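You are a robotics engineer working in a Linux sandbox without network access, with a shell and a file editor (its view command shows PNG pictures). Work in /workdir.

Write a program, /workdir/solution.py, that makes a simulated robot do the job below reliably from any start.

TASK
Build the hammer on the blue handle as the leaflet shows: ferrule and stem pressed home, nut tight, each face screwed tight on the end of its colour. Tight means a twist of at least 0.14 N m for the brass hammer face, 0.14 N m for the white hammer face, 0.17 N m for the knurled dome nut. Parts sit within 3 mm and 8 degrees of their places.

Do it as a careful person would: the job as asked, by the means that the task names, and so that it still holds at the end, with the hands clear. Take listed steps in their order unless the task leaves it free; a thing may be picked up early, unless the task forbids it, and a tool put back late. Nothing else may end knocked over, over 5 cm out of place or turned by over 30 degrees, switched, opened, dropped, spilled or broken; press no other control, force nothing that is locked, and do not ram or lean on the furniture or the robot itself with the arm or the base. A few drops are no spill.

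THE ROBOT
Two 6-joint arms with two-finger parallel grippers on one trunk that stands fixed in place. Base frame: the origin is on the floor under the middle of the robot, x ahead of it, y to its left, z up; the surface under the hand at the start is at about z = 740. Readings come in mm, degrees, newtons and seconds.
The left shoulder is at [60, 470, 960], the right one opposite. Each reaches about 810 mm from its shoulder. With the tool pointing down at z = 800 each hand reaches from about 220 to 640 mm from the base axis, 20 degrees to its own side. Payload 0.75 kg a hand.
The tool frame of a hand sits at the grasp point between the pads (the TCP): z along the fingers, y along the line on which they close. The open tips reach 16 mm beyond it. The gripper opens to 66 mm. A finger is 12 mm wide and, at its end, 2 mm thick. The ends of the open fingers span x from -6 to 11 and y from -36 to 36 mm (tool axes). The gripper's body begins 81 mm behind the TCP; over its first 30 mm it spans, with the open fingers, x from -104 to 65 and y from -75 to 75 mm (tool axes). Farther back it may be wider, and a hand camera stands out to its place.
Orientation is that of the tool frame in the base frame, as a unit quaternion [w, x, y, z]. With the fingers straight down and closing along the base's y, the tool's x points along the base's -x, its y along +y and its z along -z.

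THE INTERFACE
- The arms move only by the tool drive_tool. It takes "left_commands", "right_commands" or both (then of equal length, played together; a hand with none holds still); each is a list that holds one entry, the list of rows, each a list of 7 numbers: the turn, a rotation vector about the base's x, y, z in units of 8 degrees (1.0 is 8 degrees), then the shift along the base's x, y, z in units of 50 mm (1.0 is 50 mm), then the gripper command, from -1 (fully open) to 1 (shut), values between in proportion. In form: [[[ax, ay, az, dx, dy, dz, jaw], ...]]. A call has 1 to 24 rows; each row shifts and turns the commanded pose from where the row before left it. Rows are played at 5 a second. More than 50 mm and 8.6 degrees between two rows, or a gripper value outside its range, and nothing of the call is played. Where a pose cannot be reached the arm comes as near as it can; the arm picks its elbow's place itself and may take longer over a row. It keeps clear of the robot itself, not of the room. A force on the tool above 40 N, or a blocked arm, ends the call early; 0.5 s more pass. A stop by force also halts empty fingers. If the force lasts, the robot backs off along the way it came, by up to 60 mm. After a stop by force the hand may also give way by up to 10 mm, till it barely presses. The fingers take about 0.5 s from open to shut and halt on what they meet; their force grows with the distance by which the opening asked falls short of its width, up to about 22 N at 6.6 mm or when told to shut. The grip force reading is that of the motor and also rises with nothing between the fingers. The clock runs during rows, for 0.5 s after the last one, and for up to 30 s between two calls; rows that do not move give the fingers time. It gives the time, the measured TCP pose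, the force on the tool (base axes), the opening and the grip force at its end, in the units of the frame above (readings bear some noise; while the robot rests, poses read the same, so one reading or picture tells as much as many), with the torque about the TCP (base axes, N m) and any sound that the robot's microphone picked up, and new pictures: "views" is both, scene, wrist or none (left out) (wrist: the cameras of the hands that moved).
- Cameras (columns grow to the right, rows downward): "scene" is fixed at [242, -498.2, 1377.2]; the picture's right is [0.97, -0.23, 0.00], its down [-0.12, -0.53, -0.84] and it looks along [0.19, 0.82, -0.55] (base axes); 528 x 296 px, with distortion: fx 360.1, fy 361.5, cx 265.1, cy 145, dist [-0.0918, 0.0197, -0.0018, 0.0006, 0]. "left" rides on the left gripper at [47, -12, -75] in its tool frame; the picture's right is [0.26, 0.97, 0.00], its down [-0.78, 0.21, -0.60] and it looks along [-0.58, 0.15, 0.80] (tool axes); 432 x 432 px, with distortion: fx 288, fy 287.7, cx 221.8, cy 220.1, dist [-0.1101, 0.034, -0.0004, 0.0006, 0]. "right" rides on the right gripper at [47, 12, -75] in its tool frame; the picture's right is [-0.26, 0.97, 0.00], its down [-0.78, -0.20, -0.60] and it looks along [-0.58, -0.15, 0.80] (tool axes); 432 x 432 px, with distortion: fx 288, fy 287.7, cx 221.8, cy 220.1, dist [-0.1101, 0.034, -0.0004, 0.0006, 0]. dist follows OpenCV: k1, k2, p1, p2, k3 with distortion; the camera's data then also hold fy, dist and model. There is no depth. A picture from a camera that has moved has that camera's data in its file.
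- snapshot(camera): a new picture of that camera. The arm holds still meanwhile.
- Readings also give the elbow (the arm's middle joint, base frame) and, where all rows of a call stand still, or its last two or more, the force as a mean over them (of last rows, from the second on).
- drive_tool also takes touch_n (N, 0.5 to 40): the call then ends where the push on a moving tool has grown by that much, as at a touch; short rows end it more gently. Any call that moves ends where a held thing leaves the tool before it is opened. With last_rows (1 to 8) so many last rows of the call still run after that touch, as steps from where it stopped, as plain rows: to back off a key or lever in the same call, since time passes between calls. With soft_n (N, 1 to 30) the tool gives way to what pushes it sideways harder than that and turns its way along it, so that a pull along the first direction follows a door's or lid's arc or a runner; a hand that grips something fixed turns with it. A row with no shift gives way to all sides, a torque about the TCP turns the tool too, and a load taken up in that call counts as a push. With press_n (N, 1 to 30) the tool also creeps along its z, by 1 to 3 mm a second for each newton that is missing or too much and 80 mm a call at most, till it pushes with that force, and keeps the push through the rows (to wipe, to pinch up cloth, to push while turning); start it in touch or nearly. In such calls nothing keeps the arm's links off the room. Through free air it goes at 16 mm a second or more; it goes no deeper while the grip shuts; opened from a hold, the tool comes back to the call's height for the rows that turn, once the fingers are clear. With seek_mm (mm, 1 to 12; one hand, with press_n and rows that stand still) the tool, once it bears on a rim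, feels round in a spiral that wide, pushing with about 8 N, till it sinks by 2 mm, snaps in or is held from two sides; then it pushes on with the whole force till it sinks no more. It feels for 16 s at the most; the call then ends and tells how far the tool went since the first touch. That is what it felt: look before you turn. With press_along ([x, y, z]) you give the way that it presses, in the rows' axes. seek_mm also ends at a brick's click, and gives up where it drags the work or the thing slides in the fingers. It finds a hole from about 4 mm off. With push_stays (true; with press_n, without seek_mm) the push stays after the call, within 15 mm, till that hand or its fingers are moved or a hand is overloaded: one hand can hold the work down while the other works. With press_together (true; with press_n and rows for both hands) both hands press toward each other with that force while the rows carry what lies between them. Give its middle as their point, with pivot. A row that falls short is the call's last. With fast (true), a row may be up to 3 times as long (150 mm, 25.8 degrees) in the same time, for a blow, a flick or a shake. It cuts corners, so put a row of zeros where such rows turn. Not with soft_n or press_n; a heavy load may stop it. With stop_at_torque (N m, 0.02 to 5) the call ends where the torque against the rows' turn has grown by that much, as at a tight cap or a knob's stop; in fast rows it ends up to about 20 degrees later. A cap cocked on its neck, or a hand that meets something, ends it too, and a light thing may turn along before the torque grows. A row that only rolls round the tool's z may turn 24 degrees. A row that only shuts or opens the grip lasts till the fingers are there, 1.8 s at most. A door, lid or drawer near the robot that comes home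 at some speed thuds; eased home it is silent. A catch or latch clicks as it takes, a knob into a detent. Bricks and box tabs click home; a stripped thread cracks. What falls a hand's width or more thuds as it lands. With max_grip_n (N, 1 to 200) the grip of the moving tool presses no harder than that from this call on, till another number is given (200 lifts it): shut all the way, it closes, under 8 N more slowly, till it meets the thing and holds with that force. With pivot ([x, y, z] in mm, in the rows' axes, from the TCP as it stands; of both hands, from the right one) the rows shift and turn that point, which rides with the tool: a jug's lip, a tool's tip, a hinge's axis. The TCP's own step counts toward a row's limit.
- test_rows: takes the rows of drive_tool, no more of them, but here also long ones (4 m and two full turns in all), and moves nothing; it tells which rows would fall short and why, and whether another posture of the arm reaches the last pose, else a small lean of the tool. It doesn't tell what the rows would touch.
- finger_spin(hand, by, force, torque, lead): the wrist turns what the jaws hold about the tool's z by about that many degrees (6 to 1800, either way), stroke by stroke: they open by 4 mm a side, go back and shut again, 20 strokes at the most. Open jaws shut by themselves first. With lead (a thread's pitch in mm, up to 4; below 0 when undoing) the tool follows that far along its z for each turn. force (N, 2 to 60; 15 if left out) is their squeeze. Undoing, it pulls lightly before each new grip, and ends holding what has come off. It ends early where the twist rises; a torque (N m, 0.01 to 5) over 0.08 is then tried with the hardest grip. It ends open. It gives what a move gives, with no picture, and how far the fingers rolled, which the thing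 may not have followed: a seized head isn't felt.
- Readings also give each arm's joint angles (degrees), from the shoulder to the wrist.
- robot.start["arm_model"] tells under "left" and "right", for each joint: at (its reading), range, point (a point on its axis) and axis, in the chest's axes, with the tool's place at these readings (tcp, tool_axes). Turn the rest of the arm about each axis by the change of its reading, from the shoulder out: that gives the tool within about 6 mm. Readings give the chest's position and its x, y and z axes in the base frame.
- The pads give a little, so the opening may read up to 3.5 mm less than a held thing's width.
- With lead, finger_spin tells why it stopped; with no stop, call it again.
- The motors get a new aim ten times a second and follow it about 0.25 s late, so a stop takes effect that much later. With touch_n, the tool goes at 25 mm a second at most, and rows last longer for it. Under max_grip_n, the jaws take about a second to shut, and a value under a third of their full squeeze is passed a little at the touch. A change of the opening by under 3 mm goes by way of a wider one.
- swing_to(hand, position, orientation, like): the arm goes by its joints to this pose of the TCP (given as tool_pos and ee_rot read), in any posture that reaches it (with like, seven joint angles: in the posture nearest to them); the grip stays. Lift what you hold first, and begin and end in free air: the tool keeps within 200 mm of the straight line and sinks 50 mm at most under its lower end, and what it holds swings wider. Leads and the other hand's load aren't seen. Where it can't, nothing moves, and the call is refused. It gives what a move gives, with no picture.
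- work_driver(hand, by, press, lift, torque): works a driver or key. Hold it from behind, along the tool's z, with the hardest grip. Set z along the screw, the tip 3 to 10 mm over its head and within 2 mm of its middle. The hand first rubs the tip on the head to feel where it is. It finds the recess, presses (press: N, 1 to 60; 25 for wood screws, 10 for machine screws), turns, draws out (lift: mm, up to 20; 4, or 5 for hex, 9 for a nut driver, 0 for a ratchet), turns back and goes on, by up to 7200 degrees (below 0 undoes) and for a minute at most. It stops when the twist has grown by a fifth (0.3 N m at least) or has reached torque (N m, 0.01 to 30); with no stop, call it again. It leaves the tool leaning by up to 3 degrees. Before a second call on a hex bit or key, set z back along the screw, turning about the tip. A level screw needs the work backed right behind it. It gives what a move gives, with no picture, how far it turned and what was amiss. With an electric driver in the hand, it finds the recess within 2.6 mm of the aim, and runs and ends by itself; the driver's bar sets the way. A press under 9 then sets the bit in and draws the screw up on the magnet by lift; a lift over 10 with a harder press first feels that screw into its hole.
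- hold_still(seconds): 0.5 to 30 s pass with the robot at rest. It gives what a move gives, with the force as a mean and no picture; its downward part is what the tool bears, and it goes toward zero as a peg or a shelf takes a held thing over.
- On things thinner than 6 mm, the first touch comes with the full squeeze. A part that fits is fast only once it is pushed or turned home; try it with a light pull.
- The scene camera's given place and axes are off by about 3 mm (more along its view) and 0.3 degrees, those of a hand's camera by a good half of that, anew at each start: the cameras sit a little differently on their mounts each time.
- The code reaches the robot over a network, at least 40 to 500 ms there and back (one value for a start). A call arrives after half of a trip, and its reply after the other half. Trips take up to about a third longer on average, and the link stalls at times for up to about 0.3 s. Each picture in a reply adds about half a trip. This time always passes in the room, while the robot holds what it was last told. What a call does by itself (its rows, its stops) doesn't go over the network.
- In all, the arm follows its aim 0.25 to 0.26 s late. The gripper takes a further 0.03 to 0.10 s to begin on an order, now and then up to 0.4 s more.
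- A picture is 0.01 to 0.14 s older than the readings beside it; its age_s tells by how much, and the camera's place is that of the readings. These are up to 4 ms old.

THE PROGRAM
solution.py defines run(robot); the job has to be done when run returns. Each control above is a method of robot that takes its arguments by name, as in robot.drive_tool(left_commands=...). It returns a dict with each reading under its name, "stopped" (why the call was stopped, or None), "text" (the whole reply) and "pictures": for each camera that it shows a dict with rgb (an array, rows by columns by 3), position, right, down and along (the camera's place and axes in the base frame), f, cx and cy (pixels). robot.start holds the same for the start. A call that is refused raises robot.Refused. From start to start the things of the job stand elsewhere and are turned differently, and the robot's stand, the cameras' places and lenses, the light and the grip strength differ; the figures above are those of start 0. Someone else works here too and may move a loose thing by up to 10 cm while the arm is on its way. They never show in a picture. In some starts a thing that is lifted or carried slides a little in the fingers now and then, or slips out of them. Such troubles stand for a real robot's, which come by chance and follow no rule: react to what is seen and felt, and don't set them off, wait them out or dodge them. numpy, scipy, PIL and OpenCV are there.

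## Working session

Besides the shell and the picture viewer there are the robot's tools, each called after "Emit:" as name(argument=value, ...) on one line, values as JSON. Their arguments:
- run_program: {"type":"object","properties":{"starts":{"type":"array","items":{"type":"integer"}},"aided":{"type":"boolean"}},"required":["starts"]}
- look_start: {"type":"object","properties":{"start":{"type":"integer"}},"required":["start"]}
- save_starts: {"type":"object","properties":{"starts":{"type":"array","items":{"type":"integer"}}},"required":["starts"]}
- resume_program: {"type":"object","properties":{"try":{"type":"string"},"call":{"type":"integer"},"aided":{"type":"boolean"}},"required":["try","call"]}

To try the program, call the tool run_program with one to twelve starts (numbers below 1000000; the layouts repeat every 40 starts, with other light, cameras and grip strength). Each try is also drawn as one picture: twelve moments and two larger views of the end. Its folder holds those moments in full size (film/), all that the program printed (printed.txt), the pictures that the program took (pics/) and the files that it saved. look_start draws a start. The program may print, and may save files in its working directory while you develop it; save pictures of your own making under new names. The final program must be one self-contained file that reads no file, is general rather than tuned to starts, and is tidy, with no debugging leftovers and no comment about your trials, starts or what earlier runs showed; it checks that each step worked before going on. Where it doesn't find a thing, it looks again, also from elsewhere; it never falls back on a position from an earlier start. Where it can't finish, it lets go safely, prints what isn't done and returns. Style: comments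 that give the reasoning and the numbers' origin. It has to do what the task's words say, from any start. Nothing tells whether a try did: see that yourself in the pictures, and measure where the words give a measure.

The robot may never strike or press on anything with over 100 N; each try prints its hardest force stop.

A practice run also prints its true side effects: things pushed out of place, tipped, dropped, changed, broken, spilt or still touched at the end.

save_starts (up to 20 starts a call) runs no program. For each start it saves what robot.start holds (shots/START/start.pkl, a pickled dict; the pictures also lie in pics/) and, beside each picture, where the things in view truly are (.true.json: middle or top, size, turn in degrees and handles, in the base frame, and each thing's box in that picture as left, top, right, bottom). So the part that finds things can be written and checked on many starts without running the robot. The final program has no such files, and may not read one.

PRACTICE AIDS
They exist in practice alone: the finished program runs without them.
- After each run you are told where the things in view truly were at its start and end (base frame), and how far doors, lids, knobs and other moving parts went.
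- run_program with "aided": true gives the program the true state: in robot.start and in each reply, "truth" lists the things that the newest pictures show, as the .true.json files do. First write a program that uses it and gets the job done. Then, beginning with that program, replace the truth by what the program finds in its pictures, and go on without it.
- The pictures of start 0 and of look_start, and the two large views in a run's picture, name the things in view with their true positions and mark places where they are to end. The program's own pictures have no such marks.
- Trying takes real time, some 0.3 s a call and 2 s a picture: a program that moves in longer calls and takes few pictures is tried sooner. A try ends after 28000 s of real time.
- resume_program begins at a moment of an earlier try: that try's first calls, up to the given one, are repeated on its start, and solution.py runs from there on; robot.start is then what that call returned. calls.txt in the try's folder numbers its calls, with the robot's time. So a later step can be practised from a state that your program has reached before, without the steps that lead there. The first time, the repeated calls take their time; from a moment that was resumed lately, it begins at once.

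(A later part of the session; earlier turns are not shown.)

```bash
cd /workdir && wc -l src/*.py && cat build.py && cat dev/x17.py
```

```text
   153 src/a_geometry.py
   254 src/b_shapes.py
   228 src/c_vision.py
    84 src/d_linkage.py
   364 src/e_arm.py
   102 src/f_parts.py
    83 src/g_cell.py
   319 src/h_finding.py
   230 src/i_handling.py
   170 src/j_mounting.py
   222 src/k_screwing.py
    57 src/l_job.py
  2266 total
import sys,glob
parts=[open(f).read().strip('\n') for f in sorted(glob.glob('/workdir/src/*.py'))]
lib='\n\n\n'.join(parts)+'\n'
open('/workdir/dev/lib.py','w').write(lib)
if len(sys.argv)>1 and sys.argv[1]=='lib': sys.exit()
import base64
extra=''.join('\n\n'+(open(f).read() if f.endswith('.py') else 'CK=%r'%base64.b64encode(open(f,'rb').read())) for f in (['/workdir/dev/harness.py']+sys.argv[1:] if len(sys.argv)>1 else []))
compile(lib+extra,'solution.py','exec')
open('/workdir/solution.py','w').write(lib+extra)
import dis,builtins,types
ns={};exec(compile(lib+extra,'solution.py','exec'),ns)
def walk(c):
    for i in dis.get_instructions(c):
        if i.opname=='LOAD_GLOBAL' and i.argval not in ns and not hasattr(builtins,i.argval) and i.argval not in('LOG','CK','CELL','cell'): print('UNDEFINED',i.argval,c.co_name)
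    for k in c.co_consts:
        if isinstance(k,types.CodeType): walk(k)
walk(compile(lib+extra,'solution.py','exec'))
def err(p,at):
    if p.name not in LOG.truth: return ''
    tilt=angle(at[:3,2],Z);tilt=180-tilt if p.name=='white face' else tilt
    return 'e %.1f t %d/%d'%(norm(apply(at,p.middle)-truth(p.name)),tilt,LOG.truth[p.name]['tilt'])
_rec=recognise
def recognise(cell,p,spot,views,h=()):
    r=_rec(cell,p,spot,views,h)
    if r[0]>0.6 or h: dbg('match','NEAR' if h else '',p.name,'%.2f'%r[0],apply(r[1],p.middle).round(),len(views),err(p,r[1]))
    if h: note('near',name=p.name,spot=spot,views=[v.n for v in views],pose=r[1])
    return r
_sn=search_near
def search_near(shape,start,views,*a):
    f=_sn(shape,start,views,*a);n=[p.name for p in CELL.parts if p.shape is shape][0]
    if f.count>50 and (f.support<.5 or norm(start[:3,3]-views[0].eye)<190): dbg('seen',n,f.count,'%.2f'%f.support,f.move[:3].round(1))
    return f
_sg=sight_gap
def sight_gap(cell,p,v,g):
    r=_sg(cell,p,v,g);dbg('gap',p.name,'%.1f sup %.2f'%r,'ang %.0f'%angle(v.eye-(cell.hammer@p.seat)[:3,3],(cell.hammer@p.seat)[:3,2]),tr(p.name)[6:50]);return r
_il=inspect_load
def inspect_load(a):
    p=a.held;f=_il(a);ax=f.pose[:3,2];dbg('inspect',p.name,f.count,'%.2f'%f.support,f.move,'centre',apply(f.pose,p.middle),'tilt %.1f yaw %.1f'%(angle(ax,Z),(np.degrees(np.arctan2(ax[1],ax[0])))%180-90),tr(p.name));note('inspect',name=p.name,pose=f.pose,of=a.other.views[-1].n,tool=a.tool,opening=a.opening)
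_survey=survey
def survey(cell):
    global CELL
    CELL=cell;_survey(cell);note('survey',views=[v.n for v in cell.views],leaflet=cell.leaflet);dbg('lids',len(cell.lids),'missing',[p.name for p in cell.missing])
_persist=persist
def persist(step,cell,*a,**k):
    def s(*x):
        try: step(*x)
        except Exception as t: dbg('TROUBLE' if isinstance(t,Trouble) else 'TROUBLE BUG '+traceback.format_exc()[-600:],t,'@',' '.join(f.name for f in traceback.extract_tb(t.__traceback__) if len(f.name)>2));checkpoint(cell);raise
    r=_persist(s,cell,*a,**k)
    if step.__name__ in('slide_on','screw_on','survey'): dbg('DONE' if r else 'FAILED',*[p.name for p in a]);checkpoint(cell)
    return r
_roll=Arm.roll
def roll(a,d,rest=1):
    _roll(a,d,rest)
    if rest==0 and a.jaw==1: LOG.f.write('%d '%(100*a.resistance))
Arm.roll=roll
for n_ in ('look_closely','locate','retake','move_aside'): wrap(n_)
if 'CK' in globals():
    def main(robot):
        global CELL
        CELL=cell=restore(robot)
        for a in cell.arms: a.snapshot()
        if not cell.parts[0].mounted:
            for part in cell.parts[1:]: persist(lay_ready, cell, part, tries=3)
        for p in cell.parts[globals().get('FIRST',0):globals().get('LAST',7)]:
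            if not persist(screw_on if p.torque else slide_on,cell,p): break
        for arm in cell.arms: persist(clear_away, cell, arm, tries=3)
```

```bash
cd /workdir && ls runs | tail -30 && cat dev/harness.py
```

```text
052_start39
052_start8
053_start17
053_start20
053_start26
053_start31
053_start32
053_start33
053_start35
053_start4
053_start9
054_start0
054_start12
054_start14
054_start26
054_start30
054_start5
054_start57
054_start6
054_start71
055_start13
055_start37
055_start38
055_start41
055_start50
055_start55
055_start65
055_start68
055_start69
056_start65
import pickle, time, traceback, zlib
np.set_printoptions(precision=2,suppress=True,linewidth=220)
NAMES={'hammer ferrule':'ferrule','steel hammer stem':'stem','copper neck sleeve':'sleeve','black hammer head':'head','knurled dome nut':'nut','brass hammer face':'brass face','white hammer face':'white face','drilled hammer handle':'handle','steel holding block':'block'}
def extra(o):
    return ' | '.join(l for l in o['text'].split('\n') if l and not l.startswith(('left_','right_','chest','time_s','left joints','right joints','stops so far')))
class Log:
    def __init__(s,robot):
        s.r=robot;s.start=robot.start;s.Refused=robot.Refused;s.log=[('start',{},robot.start)];s.truth={};s.notes=[];s.see(robot.start);s.f=open('dbg.txt','w');s.t0=time.time()
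    def see(s,o):
        for t in o.get('truth') or []:
            if t['name'] in NAMES: s.truth[NAMES[t['name']]]=dict(t,n=len(s.log)-1)
            if t['name']=='hammer parts board': s.H=np.array(t['centre'])+(10,0,-7)
    def __getattr__(s,n):
        def f(**k):
            o=getattr(s.r,n)(**k);s.log.append((n,k,{**o,'pictures':{c:{**{a:b for a,b in p.items() if a!='rgb'},'png':cv2.imencode('.png',np.asarray(p['rgb']))[1]} for c,p in (o.get('pictures') or {}).items()}}));s.see(o)
            e=extra(o)
            if e and n!='snapshot': dbg('   call',n,{a:b for a,b in k.items() if not isinstance(b,list)},'stopped=',o.get('stopped'),e)
            return o
        return f
    def save(s):
        for n,k,o in s.log:
            for p in (o.get('pictures') or {}).values():
                if 'rgb' in p: p['png']=cv2.imencode('.png',np.asarray(p.pop('rgb')))[1]
        pickle.dump((s.log,s.notes),open('log.pkl','wb'))
def dbg(*a):
    print(f'[{len(LOG.log)-1}]',*a,file=LOG.f,flush=True)
def note(kind,**k): LOG.notes.append(dict(k,kind=kind,n=len(LOG.log)-1))
_snap=Arm.snapshot
def snap(self):
    v=_snap(self);v.n=len(LOG.log)-1;note('view',arm=self.name,pose=v.pose,mount=self.mount,opening=self.opening,of=v.n);return v
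Arm.snapshot=snap
_sight=Arm.sight_bench
def sight(self,view):
    before=self.calibration.tool(view.joints);n0=len(self.calibration.sightings)
    fit=_sight(self,view)
    dbg('   sight',self.name,view.n,'n',fit.count,'sup %.2f'%fit.support,'used',len(self.calibration.sightings)-n0,'chg',untwist(inv(before)@self.calibration.tool(view.joints)))
    for v in self.views: note('view',arm=self.name,pose=v.pose,mount=self.mount,of=v.n)
    return fit
Arm.sight_bench=sight
def truth(name):
    t=LOG.truth[name];H=np.array(LOG.H)
    return t['centre']-H
def tr(name):
    if name not in LOG.truth: return ''
    t=LOG.truth[name];return f"TRUTH {name} {truth(name)} tilt {t['tilt']} yaw {t['yaw']}"+('' if t['n']==len(LOG.log)-1 else ' OLD')
_sl=Arm.sight_load
def sl(a):
    note('load',name=a.held.name,grip=a.grip.copy());f=_sl(a);dbg('inhand',a.name,'at',apply(a.grip,a.held.hold),'pitch %.1f'%pitch_of(a.grip),'w',a.opening,f.count,round(f.support,2),'centre',apply(f.pose,Z*a.held.shape.length/2),'tilt %.1f'%angle(f.pose[:3,2],Z),tr(a.held.name));note('fit',name=a.held.name,pose=f.pose,views=[a.views[-1].n]);return f
Arm.sight_load=sl
_sh=sight_hammer
def sight_hammer(a,*r):
    v=_sh(a,*r);f=v.fit;dbg('hammer',a.name[0],f.count,round(f.support,2),untwist(f.pose)[3:],apply(f.pose,203.7*Z),tr('head')[:32]);note('hammer',pose=f.pose,of=v.n,members=[(p.name,p.gap) for p in a.cell.parts if p.mounted]);return v
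def tgap(p): return norm(truth(p.name)-truth('head'))-(33 if 'face' in p.name else 22) if p.name in LOG.truth and 'head' in LOG.truth else -1
_rg=regrip
def regrip(a,p,*r):
    _rg(a,p,*r);dbg('regrip',p.name,'gap %.1f true %.1f'%(p.gap,tgap(p)),'tips',a.place(np.array([r[1],0,16.1]),a.cell.hammer@p.seat)[0],'lean %.1f'%angle(-a.tool[:3,2],(a.cell.hammer@p.seat)[:3,2]),'w',a.opening,a.other.opening,'J6',r[0])
def wrap(name,show=lambda r:''):
    f=globals()[name]
    def g(*a,**k):
        dbg('>',name,*[x.name for x in a if hasattr(x,'name')],'t %.0f'%next(o['time_s'] for _,_,o in LOG.log[::-1] if 'time_s' in o));r=f(*a,**k)
        if show(r): dbg('<',name,show(r))
        return r
    globals()[name]=g
for n_ in ('take','steady','start_thread','first_turn','run_down','square_up','tighten','put_down','hand_over','bring','pass_ledge','press_home'): wrap(n_)
wrap('plan_grasp',lambda g:f'{g.cost:.1f} {g.arm.name} pitch {pitch_of(g.grip):.0f} open {g.opening:.0f}' if g.arm else 'none')
def checkpoint(cell):
    d=dict(cell={k:v for k,v in cell.__dict__.items() if isinstance(v,np.ndarray)},parts=[(p.pose,p.mounted,{k:getattr(p,k) for k in ('gap','done','seen') if hasattr(p,k)}) for p in cell.parts],sounds=cell.sounds,lids=[s.corners for s in cell.lids],truth=LOG.truth,H=getattr(LOG,'H',None),arms=[{**{k:v for k,v in a.__dict__.items() if k not in('cell','calibration','views','held')},'cal':a.calibration.__dict__,'held':'flats' if a.held is cell.flats else a.held.name if a.held else None} for a in cell.arms])
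    n=len(LOG.log)-1;pickle.dump(d,open(f'ck{n}.pkl','wb'));dbg('checkpoint',n)
def restore(robot):
    global cell
    import base64;d=pickle.loads(base64.b64decode(CK));cell=object.__new__(Cell);cell.__dict__.update(d['cell'],robot=robot,reply=robot.start,parts=make_parts(),arms=[],sounds=d.get("sounds",["snap"]*2),lids=[Solid(c) for c in d.get("lids",[])],views=[],commands_known=False,random=np.random.default_rng(0))
    if 'handle' in d['cell']: cell.hammer=cell.handle
    cell.handle,cell.flats=make_holds()
    LOG.truth={**{k:dict(t,n=-1) for k,t in d['truth'].items()},**LOG.truth};LOG.H=d['H']
    for p,P in zip(cell.parts,d['parts']): p.pose,p.mounted=P[:2];p.__dict__.update(*P[2:])
    for s in d['arms']:
        a=object.__new__(Arm);a.__dict__.update(s);a.cell=cell;a.calibration=object.__new__(Calibration);a.calibration.__dict__.update(s['cal']);a.views=deque(maxlen=12);a.held={**{p.name:p for p in cell.parts},'handle':cell.handle,'flats':cell.flats}.get(s['held']);cell.arms.append(a)
    return cell
_run=globals().get('run')
def run(robot):
    global LOG
    LOG=Log(robot)
    try: globals().get('main',_run)(LOG)
    except Exception: dbg(traceback.format_exc());print(traceback.format_exc().splitlines()[-1])
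    finally:
        print('calls',len(LOG.log),'real %.0f cpu %.0f rss %d'%(time.time()-LOG.t0,time.process_time(),__import__('resource').getrusage(0).ru_maxrss/1000));LOG.save()
```

```bash
cd /workdir && cat src/a_geometry.py src/b_shapes.py
```

```text
"""Builds the leaflet's hammer on the blue handle.

Lengths are in mm, angles in degrees, poses are 4x4 matrices. All work is planned in the bench
frame: origin where the handle's axis meets the top of the parts board, x toward the leaflet, z up.
"""
import itertools
import re
from collections import deque, namedtuple
from copy import copy
from functools import cached_property, lru_cache, partial
from operator import itemgetter

import cv2
import numpy as np
from numpy.linalg import inv, norm
from scipy.sparse.csgraph import dijkstra
from scipy.spatial import ConvexHull
from scipy.spatial.transform import Rotation


class Trouble(Exception):
    """A step did not work; the message says what was seen or felt."""


class Stopped(Trouble):
    """The robot ended a move by itself."""


# ------------------------------------------------------------------------------------ geometry

X, Y, Z = np.eye(3)


def unit(vector):
    return vector / (norm(vector, axis=-1, keepdims=True) + 1e-12)


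def angle(a, b):
    return np.degrees(np.arccos(np.clip(np.sum(unit(a) * unit(b), axis=-1), -1, 1)))


def grid(*axes):
    return np.array(list(itertools.product(*axes)), float)


def pose(rotation, position):
    rotation, position = np.asarray(rotation, float), np.asarray(position, float)
    out = np.zeros(np.broadcast_shapes(rotation.shape[:-2], position.shape[:-1]) + (4, 4))
    out[..., :3, :3], out[..., :3, 3], out[..., 3, 3] = rotation, position, 1
    return out


def shift(vector):
    return pose(np.eye(3), vector)


def turn(axis, degrees=1.0):
    """The turn about an axis through the origin; an array of angles gives an array of poses."""
    vector = np.radians(np.asarray(degrees, float)[..., None] * axis)
    matrix = Rotation.from_rotvec(vector.reshape(-1, 3)).as_matrix()
    return pose(matrix.reshape(vector.shape[:-1] + (3, 3)), np.zeros(3))


def twist(six):
    """The pose made of a shift (first three numbers) and a rotation vector (last three)."""
    six = np.asarray(six, float)
    return shift(six[..., :3]) @ turn(six[..., 3:])


def untwist(poses):
    vector = Rotation.from_matrix(poses[..., :3, :3].reshape(-1, 3, 3)).as_rotvec(degrees=True)
    return np.concatenate([poses[..., :3, 3], vector.reshape(poses.shape[:-2] + (3,))], axis=-1)


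def frame(origin, z, x_hint=None):
    """A pose with the given z axis, whose x axis is as near to the hint as can be."""
    z = unit(np.asarray(z, float))
    if x_hint is None:
        x_hint = np.where(abs(z[..., :1]) < 0.9, X, Y)
    y = unit(np.cross(z, x_hint))
    return pose(np.stack(np.broadcast_arrays(np.cross(y, z), y, z), axis=-1), origin)


def apply(poses, points):
    """Moves a point or a list of points by a pose, or by each of an array of poses."""
    points = np.asarray(points, float)
    moved = np.atleast_2d(points) @ np.swapaxes(poses[..., :3, :3], -1, -2) + poses[..., None, :3, 3]
    return moved[..., 0, :] if points.ndim == 1 else moved


def between(start, end, fractions):
    """Poses on the straight way from one pose to another."""
    return start @ twist(np.asarray(fractions)[..., None] * untwist(inv(start) @ end))


class Solid:
    """A convex body, kept as the planes of its faces."""

    def __init__(self, corners):
        self.corners = np.asarray(corners, float)
        self.planes = np.unique(ConvexHull(self.corners).equations.round(5), axis=0)

    @classmethod
    def box(cls, xs, ys, zs):
        return cls(grid(xs, ys, zs))

    @classmethod
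    def cylinder(cls, radius, zs, x=0.0, y=0.0):
        around = np.radians(np.arange(0, 360, 30))
        return cls([(x + radius * np.cos(a), y + radius * np.sin(a), z) for a in around for z in zs])

    def moved(self, by):
        other = object.__new__(Solid)
        other.corners, other.planes = apply(by, self.corners), self.planes @ inv(by)
        return other

    def distance(self, points):
        """Negative inside; outside it never overrates the gap."""
        heights = self.planes[:, :3] @ points.reshape(-1, 3).T + self.planes[:, 3:]
        return heights.max(axis=0).reshape(points.shape[:-1])

    def hides(self, eye, points, grow=0.0):
        """Which of the sight lines from the eye to the points pass through the body."""
        start = self.planes[:, :3] @ eye + self.planes[:, 3] - grow
        slope = (points - eye) @ self.planes[:, :3].T
        crossing = -start / np.where(abs(slope) < 1e-9, 1e-9, slope)
        enters = np.where(slope <= -1e-9, crossing, 0).max(axis=-1)
        leaves = np.where(slope > -1e-9, crossing, 1).min(axis=-1)
        return np.maximum(enters, 0) < np.minimum(leaves, 1)

    @lru_cache(maxsize=None)
    def skin(self, spacing):
        """Points about that far apart all over the surface, the corners among them."""
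        points = [self.corners]
        for a, b, c in self.corners[ConvexHull(self.corners).simplices]:
            n = int(2 * max(norm(b - a), norm(c - a), norm(c - b)) / spacing) + 1
            i, j = np.triu_indices(n + 1)
            points.append(a + np.outer(i, b - a) / n + np.outer(n - j, c - a) / n)
        points = np.concatenate(points)
        first = np.unique(np.floor(points / spacing), axis=0, return_index=True)[1]
        return points[np.union1d(first, np.arange(len(self.corners)))]


def gaps(points, solids, limit):
    """The distance from each point to the nearest of the solids, up to the limit."""
    columns = np.ascontiguousarray(points.reshape(-1, 3).T)
    out = np.full(columns.shape[1], float(limit))
    for solid in solids:
        low, high = solid.corners.min(axis=0) - limit, solid.corners.max(axis=0) + limit
        near = np.flatnonzero(np.all((columns > low[:, None]) & (columns < high[:, None]), axis=0))
        if len(near):
            out[near] = np.minimum(out[near], solid.distance(columns[:, near].T))
    return out.reshape(points.shape[:-1])
# -------------------------------------------------------------------------------------- shapes
# Sizes not given by the task were measured by fitting these shapes to calibrated hand pictures.
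# A shape's outline(eye) gives the edge points seen from there, their directions (the shape lies
# to the left of them in the picture) and, for each, the colour channel that rises outward.

ANY, BRIGHTER, BLUER, GREENER, REDDER = range(5)

TABLE_EDGE, TABLE_Z, MAT_Z = -177.0, -14.0, -12.0
BOARD = (-135, 115), (-230, 230), (-10.5, 0)
MAT = (-155, 300), (-250.2, 250.2), (TABLE_Z, MAT_Z)
LIP = (107, 115), (-230, 230), (0, 21.6)
BLOCK = (-40.15, 40.15), (-50.15, 50.15), (0, 36.3)
HOLDER = (25, 65), (135, 195), (0, 30)
REST = (20, 64), (-145, -125), (0, 8)
HANDLE_TOP = 153.5


def line(a, b, count, trim=0.0):
    a, b = np.array(a, float), np.array(b, float)
    along = trim + (1 - 2 * trim) * (np.arange(count) + 0.5) / count
    return a + np.outer(along, b - a), np.tile(unit(b - a), (count, 1))


def circle(radius, z, count):
    around = 2 * np.pi * np.arange(count) / count
    cos, sin = np.cos(around), np.sin(around)
    return np.c_[radius * cos, radius * sin, np.full(count, z)], np.c_[-sin, cos, 0 * cos]


def box_outline(box, eye, counts):
    """The edges of a box between a face that looks at the eye and one that does not."""
    pieces = [(np.zeros((0, 3)), np.zeros((0, 3)))]
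    for k, high_i, high_j in itertools.product(range(3), (0, 1), (0, 1)):
        i, j = (k + 1) % 3, (k + 2) % 3
        sees_i = (eye[i] > box[i][high_i]) == high_i
        sees_j = (eye[j] > box[j][high_j]) == high_j
        if counts[k] and sees_i != sees_j:
            ends = np.zeros((2, 3))
            ends[:, i], ends[:, j], ends[:, k] = box[i][high_i], box[j][high_j], box[k]
            pieces.append(line(*(ends if (high_i == high_j) == sees_i else ends[::-1]), counts[k]))
    return joined(pieces)


def joined(pieces):
    return tuple(np.concatenate(column) for column in zip(*pieces))


def chosen(points, directions, keep, channel):
    return points[keep], directions[keep], np.full(len(points), channel)[keep]


class Turned:
    """A shape of revolution about z, given by (radius, height) from bottom to top, outside and in the bore.

    A third number marks a corner that is sharp enough to show as a line even when both its sides are seen.
    """

    def __init__(self, outside, bore=(), channel=ANY):
        self.outside, self.bore = (np.array([p[:2] for p in side], float).reshape(-1, 2) for side in (outside, bore))
        self.channel = channel
        self.radius, self.length = self.outside.max(axis=0)
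        ring = [*outside, *(bore[::-1] or [(0, self.length), (0, outside[0][1])])]
        self.corners, self.sharp = np.array([p[:2] for p in ring], float), np.array([len(p) > 2 for p in ring])
        self.sides = np.roll(self.corners, -1, axis=0) - self.corners
        self.normals = unit(self.sides)[:, ::-1] * (1, -1)
        # Points round each corner, and stations along each side, about 1.5 mm apart.
        counts = np.rint(4 * self.corners[:, 0]).astype(int)
        self.of_corner = np.repeat(np.arange(len(ring)), counts)
        self.around = np.concatenate([2 * np.pi * np.arange(n) / max(n, 1) for n in counts])
        counts = np.rint(norm(self.sides, axis=1) / 1.5).astype(int)
        self.of_side = np.repeat(np.arange(len(ring)), counts)
        along = np.concatenate([(np.arange(n) + 0.5) / max(n, 1) for n in counts])
        self.stations = self.corners[self.of_side] + along[:, None] * self.sides[self.of_side]

    def radius_at(self, heights):
        return np.interp(heights, self.outside[:, 1], self.outside[:, 0], left=0, right=0)

    def contains(self, points):
        radii, heights = np.hypot(points[..., 0], points[..., 1]), points[..., 2]
        hollow = np.interp(heights, self.bore[:, 1], self.bore[:, 0], left=0, right=0) if len(self.bore) else 0
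        return (radii >= hollow + 0.02) & (radii < self.radius_at(heights) - 0.02)

    def hides(self, eye, points):
        """Tests each sight line just off its point, and all along where it passes the shape."""
        middle, rays = self.outside[[0, -1], 1].mean(), unit(eye - points)
        size = np.hypot(self.radius, self.length - middle)
        passing = np.sum((middle * Z - points) * rays, axis=1) + np.arange(-size, size, 2.5)[:, None]
        steps = np.r_[np.outer([0.4, 1, 2], np.ones(len(points))), passing.clip(3.5)]
        return self.contains(points + steps[..., None] * rays).any(axis=0)

    def outline(self, eye):
        def swept(flat, around):
            return np.c_[flat[:, 0] * np.cos(around), flat[:, 0] * np.sin(around), flat[:, 1]]

        points = swept(self.corners[self.of_corner], self.around)
        before, after = (swept(self.normals[self.of_corner - k], self.around) for k in (1, 0))
        facing = np.array([np.sum(normal * unit(eye - points), axis=1) for normal in (before, after)])
        rim = facing.prod(axis=0) < 0
        keep = rim | (self.sharp[self.of_corner] & (facing.min(axis=0) > 0.15))
        tangents = np.c_[-np.sin(self.around), np.cos(self.around), 0 * self.around]
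        outer = rim & (self.of_corner < len(self.outside))
        pieces = [(points[keep], tangents[keep], (before + after)[keep], outer[keep])]
        # Along a side, the sight line grazes where it is square to the normal.
        normals = self.normals[self.of_side]
        cosine = ((self.stations[:, 0] - normals[:, 1] * (eye[2] - self.stations[:, 1]) / (normals[:, 0] + 1e-9))
                  / (norm(eye[:2]) + 1e-9))
        keep = (abs(cosine) < 0.97) & (normals[:, 0] > 0)
        for side in (1, -1):
            around = np.arctan2(eye[1], eye[0]) + side * np.arccos(cosine[keep])
            pieces.append((swept(self.stations[keep], around), swept(unit(self.sides)[self.of_side][keep], around),
                           swept(normals[keep], around), np.ones(len(around), bool)))
        points, directions, outward, outer = joined(pieces)
        directions *= np.where(np.sum(np.cross(points - eye, directions) * outward, axis=1) > 0, 1, -1)[:, None]
        return chosen(points, directions, ~self.hides(eye, points), np.where(outer, self.channel, ANY))


class Drilled:
    """A box that stands on z = 0, with a hole along z."""

    def __init__(self, box, radius):
        self.box, self.radius, self.solid = box, radius, Solid.box(*box)

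    def outline(self, eye):
        mouth = circle(self.radius, self.box[2][1] * (eye[2] > 0), 24)
        return chosen(*joined([box_outline(self.box, eye, (16, 14, 14)), mouth]), slice(None), ANY)

    def hides(self, eye, points):
        return self.solid.hides(eye, points, -0.1)


class Group:
    """Shapes that belong together, each with its pose."""

    def __init__(self, members, radius=None, length=None):
        self.members, self.radius, self.length = members, radius, length

    def outline(self, eye):
        pieces = []
        for shape, at in self.members:
            points, directions, channels = shape.outline(apply(inv(at), eye))
            pieces.append((apply(at, points), directions @ at[:3, :3].T, channels))
        points, directions, channels = joined(pieces)
        return chosen(points, directions, ~self.hides(eye, points), channels)

    def hides(self, eye, points):
        return np.any([shape.hides(apply(inv(at), eye), apply(inv(at), points)) for shape, at in self.members], axis=0)


# A part's z axis points away from what it is put on, and z = 0 is the end that goes on first.
HANDLE = Turned([(0, 37), (12.2, 37.01), (13, 58), (14, 88), (14, 112), (13.4, 140.2), (12.7, 141.5), (10.4, 141.51),
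                 (10.4, 152.7), (9.7, HANDLE_TOP)], [(0, 120), (7.2, 120.01), (7.3, 152.7, 1), (8, HANDLE_TOP)], REDDER)
FERRULE = Turned([(13.6, 0), (13.9, 0.3), (13.95, 10.8), (13.1, 11.6)],
                 [(11.5, 0), (10.9, 0.7), (10.95, 10.7, 1), (11.7, 11.6)], BLUER)
STEM = Turned([(6.3, 0), (7, 0.7), (7, 29.9), (13.5, 29.91), (13.5, 33.1, 1), (4.87, 33.11), (4.87, 90), (3.9, 90.5),
               (3.9, 103), (3, 104, 1)])
SHANK = Turned([(4.87, 0), (4.87, 30)])
SLEEVE = Turned([(11.6, 0, 1), (11.6, 2.7), (8.5, 10), (8.5, 28), (10.6, 32), (10.6, 34, 1)],
                [(6, 0), (5.35, 0.8, 1), (5.35, 33.2, 1), (6, 34)])
NUT = Turned([(11.95, 0, 1), (11.95, 12, 1), (9.6, 15.3), (5, 17.5), (0, 18)],
             [(4.2, 0), (3.4, 0.8, 1), (3.4, 13), (0, 13.01)])
# The head has its white end toward +y, and a thinner stud there than on its brass end.
BARREL = [(12.7, -11), (12.7, -3.8, 1), (12.7, 0, 1)]
WHITE_END, BRASS_END = (frame((0, 24 * side, 13), side * Y) for side in (1, -1))
HEAD = Group([(Drilled(((-13.9, 13.9), (-12.95, 12.95), (0.1, 25.9)), 5.2), np.eye(4)),
              (Turned(BARREL + [(2.9, 0.01), (2.9, 5.5), (2.3, 6), (2.3, 7.5)]), WHITE_END),
              (Turned(BARREL + [(3.9, 0.01), (3.9, 5), (3.2, 5.5), (3.2, 7.8)]), BRASS_END)], 14, 26)
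FACE_BORE = [(4.15, 0), (3.3, 0.9, 1), (3.3, 9), (0, 9.01)]
BRASS_FACE = Turned([(13.55, 0), (13.9, 0.55, 1), (14, 15.3), (12.45, 17.3, 1)], FACE_BORE, BLUER)
WHITE_FACE = Turned([(13.55, 0), (13.9, 0.55, 1), (13.9, 15.3), (13.3, 16.7), (11.5, 17.3)], FACE_BORE)
LID = Turned([(26, 0), (26, 14, 1)], channel=BLUER)  # two tin lids lie among the parts


class Bench:
    """What stands fast: mat, parts board, steel block and handle. The cameras locate by it."""
    board, lip, block = Solid.box(*BOARD), Solid.box(*LIP), Solid.box(*BLOCK)
    handle = Solid.cylinder(15, (36, 141))
    neck = Solid.cylinder(11, (141, HANDLE_TOP))
    table, mat = Solid.box((TABLE_EDGE, 500), (-900, 900), (-60, TABLE_Z)), Solid.box(*MAT)
    holder, rest = Solid.box(*HOLDER), Solid.box(*REST)
    wall = Solid.box((-900, 900), (570, 700), (-60, 900))
    tins, bottles = Solid.box((-120, 400), (-900, -362), (-60, 35)), Solid.box((-120, 400), (-900, -440), (-60, 80))
    trays = Solid.box((68, 400), (-900, -284), (-60, 20))
    duster, rag = Solid.box((-120, 400), (375, 900), (-60, 40)), Solid.box((120, 400), (280, 900), (-60, 35))
    floors = [table, mat, board, rest]
    fixtures = [lip, block, holder, wall, tins, bottles, trays, duster, rag]
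    unseen = Solid.box((TABLE_EDGE, 200), (-360, 360), (-60, 88))  # a travel gap above it clears the stem, wherever that stands

    @classmethod
    def outline(cls, eye):
        def clear(points, *solids):
            return ~np.any([s.hides(eye, points, 3) for s in solids + (cls.handle, cls.neck)], axis=0)

        pieces = []
        p, d = box_outline(BOARD, eye, (24, 40, 0))
        pieces.append(chosen(p, d, clear(p, cls.block) & (p[:, 0] < 100), BLUER))
        p, d = box_outline(LIP, eye, (0, 40, 0))
        pieces.append(chosen(p, d, clear(p, cls.block) & (p[:, 2] > 5) & (p[:, 0] > 110), BLUER))
        p, d = box_outline(MAT, eye, (20, 20, 0))
        pieces.append(chosen(p, d, clear(p, cls.block, cls.board) & (p[:, 0] < 120), GREENER))
        p, d = box_outline(BLOCK, eye, (12, 14, 5))
        pieces.append(chosen(p, d, clear(p), BRIGHTER))
        return joined(pieces)


class Leaflet:
    """An A3 sheet on a stand, from the middle of its lower edge; it leans back by 30 degrees."""
    solid = Solid.box((0, 150), (-215, 215), (-12, 300))

    @staticmethod
    def stood(x, yaw=0.0):
        return shift((x, 0, -5)) @ turn(Z, yaw) @ turn(Y, 30)

    @staticmethod
    def outline(eye):
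        corners = [(0, -210, 250), (0, -210, 0), (0, 210, 0), (0, 210, 250)]
        return chosen(*joined([line(a, b, 30) for a, b in zip(corners, corners[1:])]), slice(None), ANY)


class Hand:
    """The gripper at one opening, in the tool frame. A finger's y counts from its pad."""
    TIP = 16.1
    PAD_X = 3.5  # the middle of the fingertip
    BLADE = [(8.6, -0.3, TIP), (-1.2, -0.3, TIP), (8.6, 2.4, TIP), (-1.2, 2.4, TIP), (19.5, 5, -38),
             (19.5, 26, -38), (-21, 26, -38), *grid((-30, 19.5), (7.6, 26), (-62,))]
    KNUCKLE = [(x, y, z) for x, z in ((19, -38), (25, -44), (27, -50), (25, -57), (19, -61)) for y in (5.5, 26)]
    SLIDER = grid((-28, 20), (7.3, 30), (-60, -85))
    RAIL = Solid.box((-30, 30), (-75, 75), (-115, -81))
    CAMERA = Solid.box((30, 66), (-26, 26), (-100, -68))
    BRACKET = Solid.box((-108, -40), (-36, 36), (-165, -92))
    MOTOR = Solid.box((-45, 32), (-36, 36), (-225, -115))

    def __init__(self, opening):
        self.opening = opening
        self.fingers = [Solid((np.array(piece) + Y * opening / 2) * (1, side, 1))
                        for piece in (self.BLADE, self.KNUCKLE, self.SLIDER) for side in (1, -1)]
        self.solids = self.fingers + [self.RAIL, self.CAMERA, self.BRACKET, self.MOTOR]

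    @staticmethod
    @lru_cache(maxsize=None)
    def at(opening):
        return Hand(opening)

    @cached_property
    def skin(self):
        """Points all over the hand, and the berth that each needs: more where its place is less sure."""
        points = np.concatenate([solid.skin(9 if k < 2 else 26) for k, solid in enumerate(self.solids)])
        return points, np.interp(-points[:, 2], (0, 100), (0, 2))

    def outline(self, eye):
        p, d = joined([line((19.4, 26.05, -38), (8.55, 2.44, self.TIP), 24, 0.06),
                       line((8.55, -0.27, self.TIP), (-1.15, -0.27, self.TIP), 8, 0.16),
                       line((-1.15, -0.27, self.TIP), (-27.8, 7.3, -56), 24, 0.02)])
        p, mirror = p + Y * self.opening / 2, np.array([1, -1, 1])
        return chosen(np.r_[p, p * mirror], np.r_[d, -d * mirror], slice(None), BRIGHTER)
```

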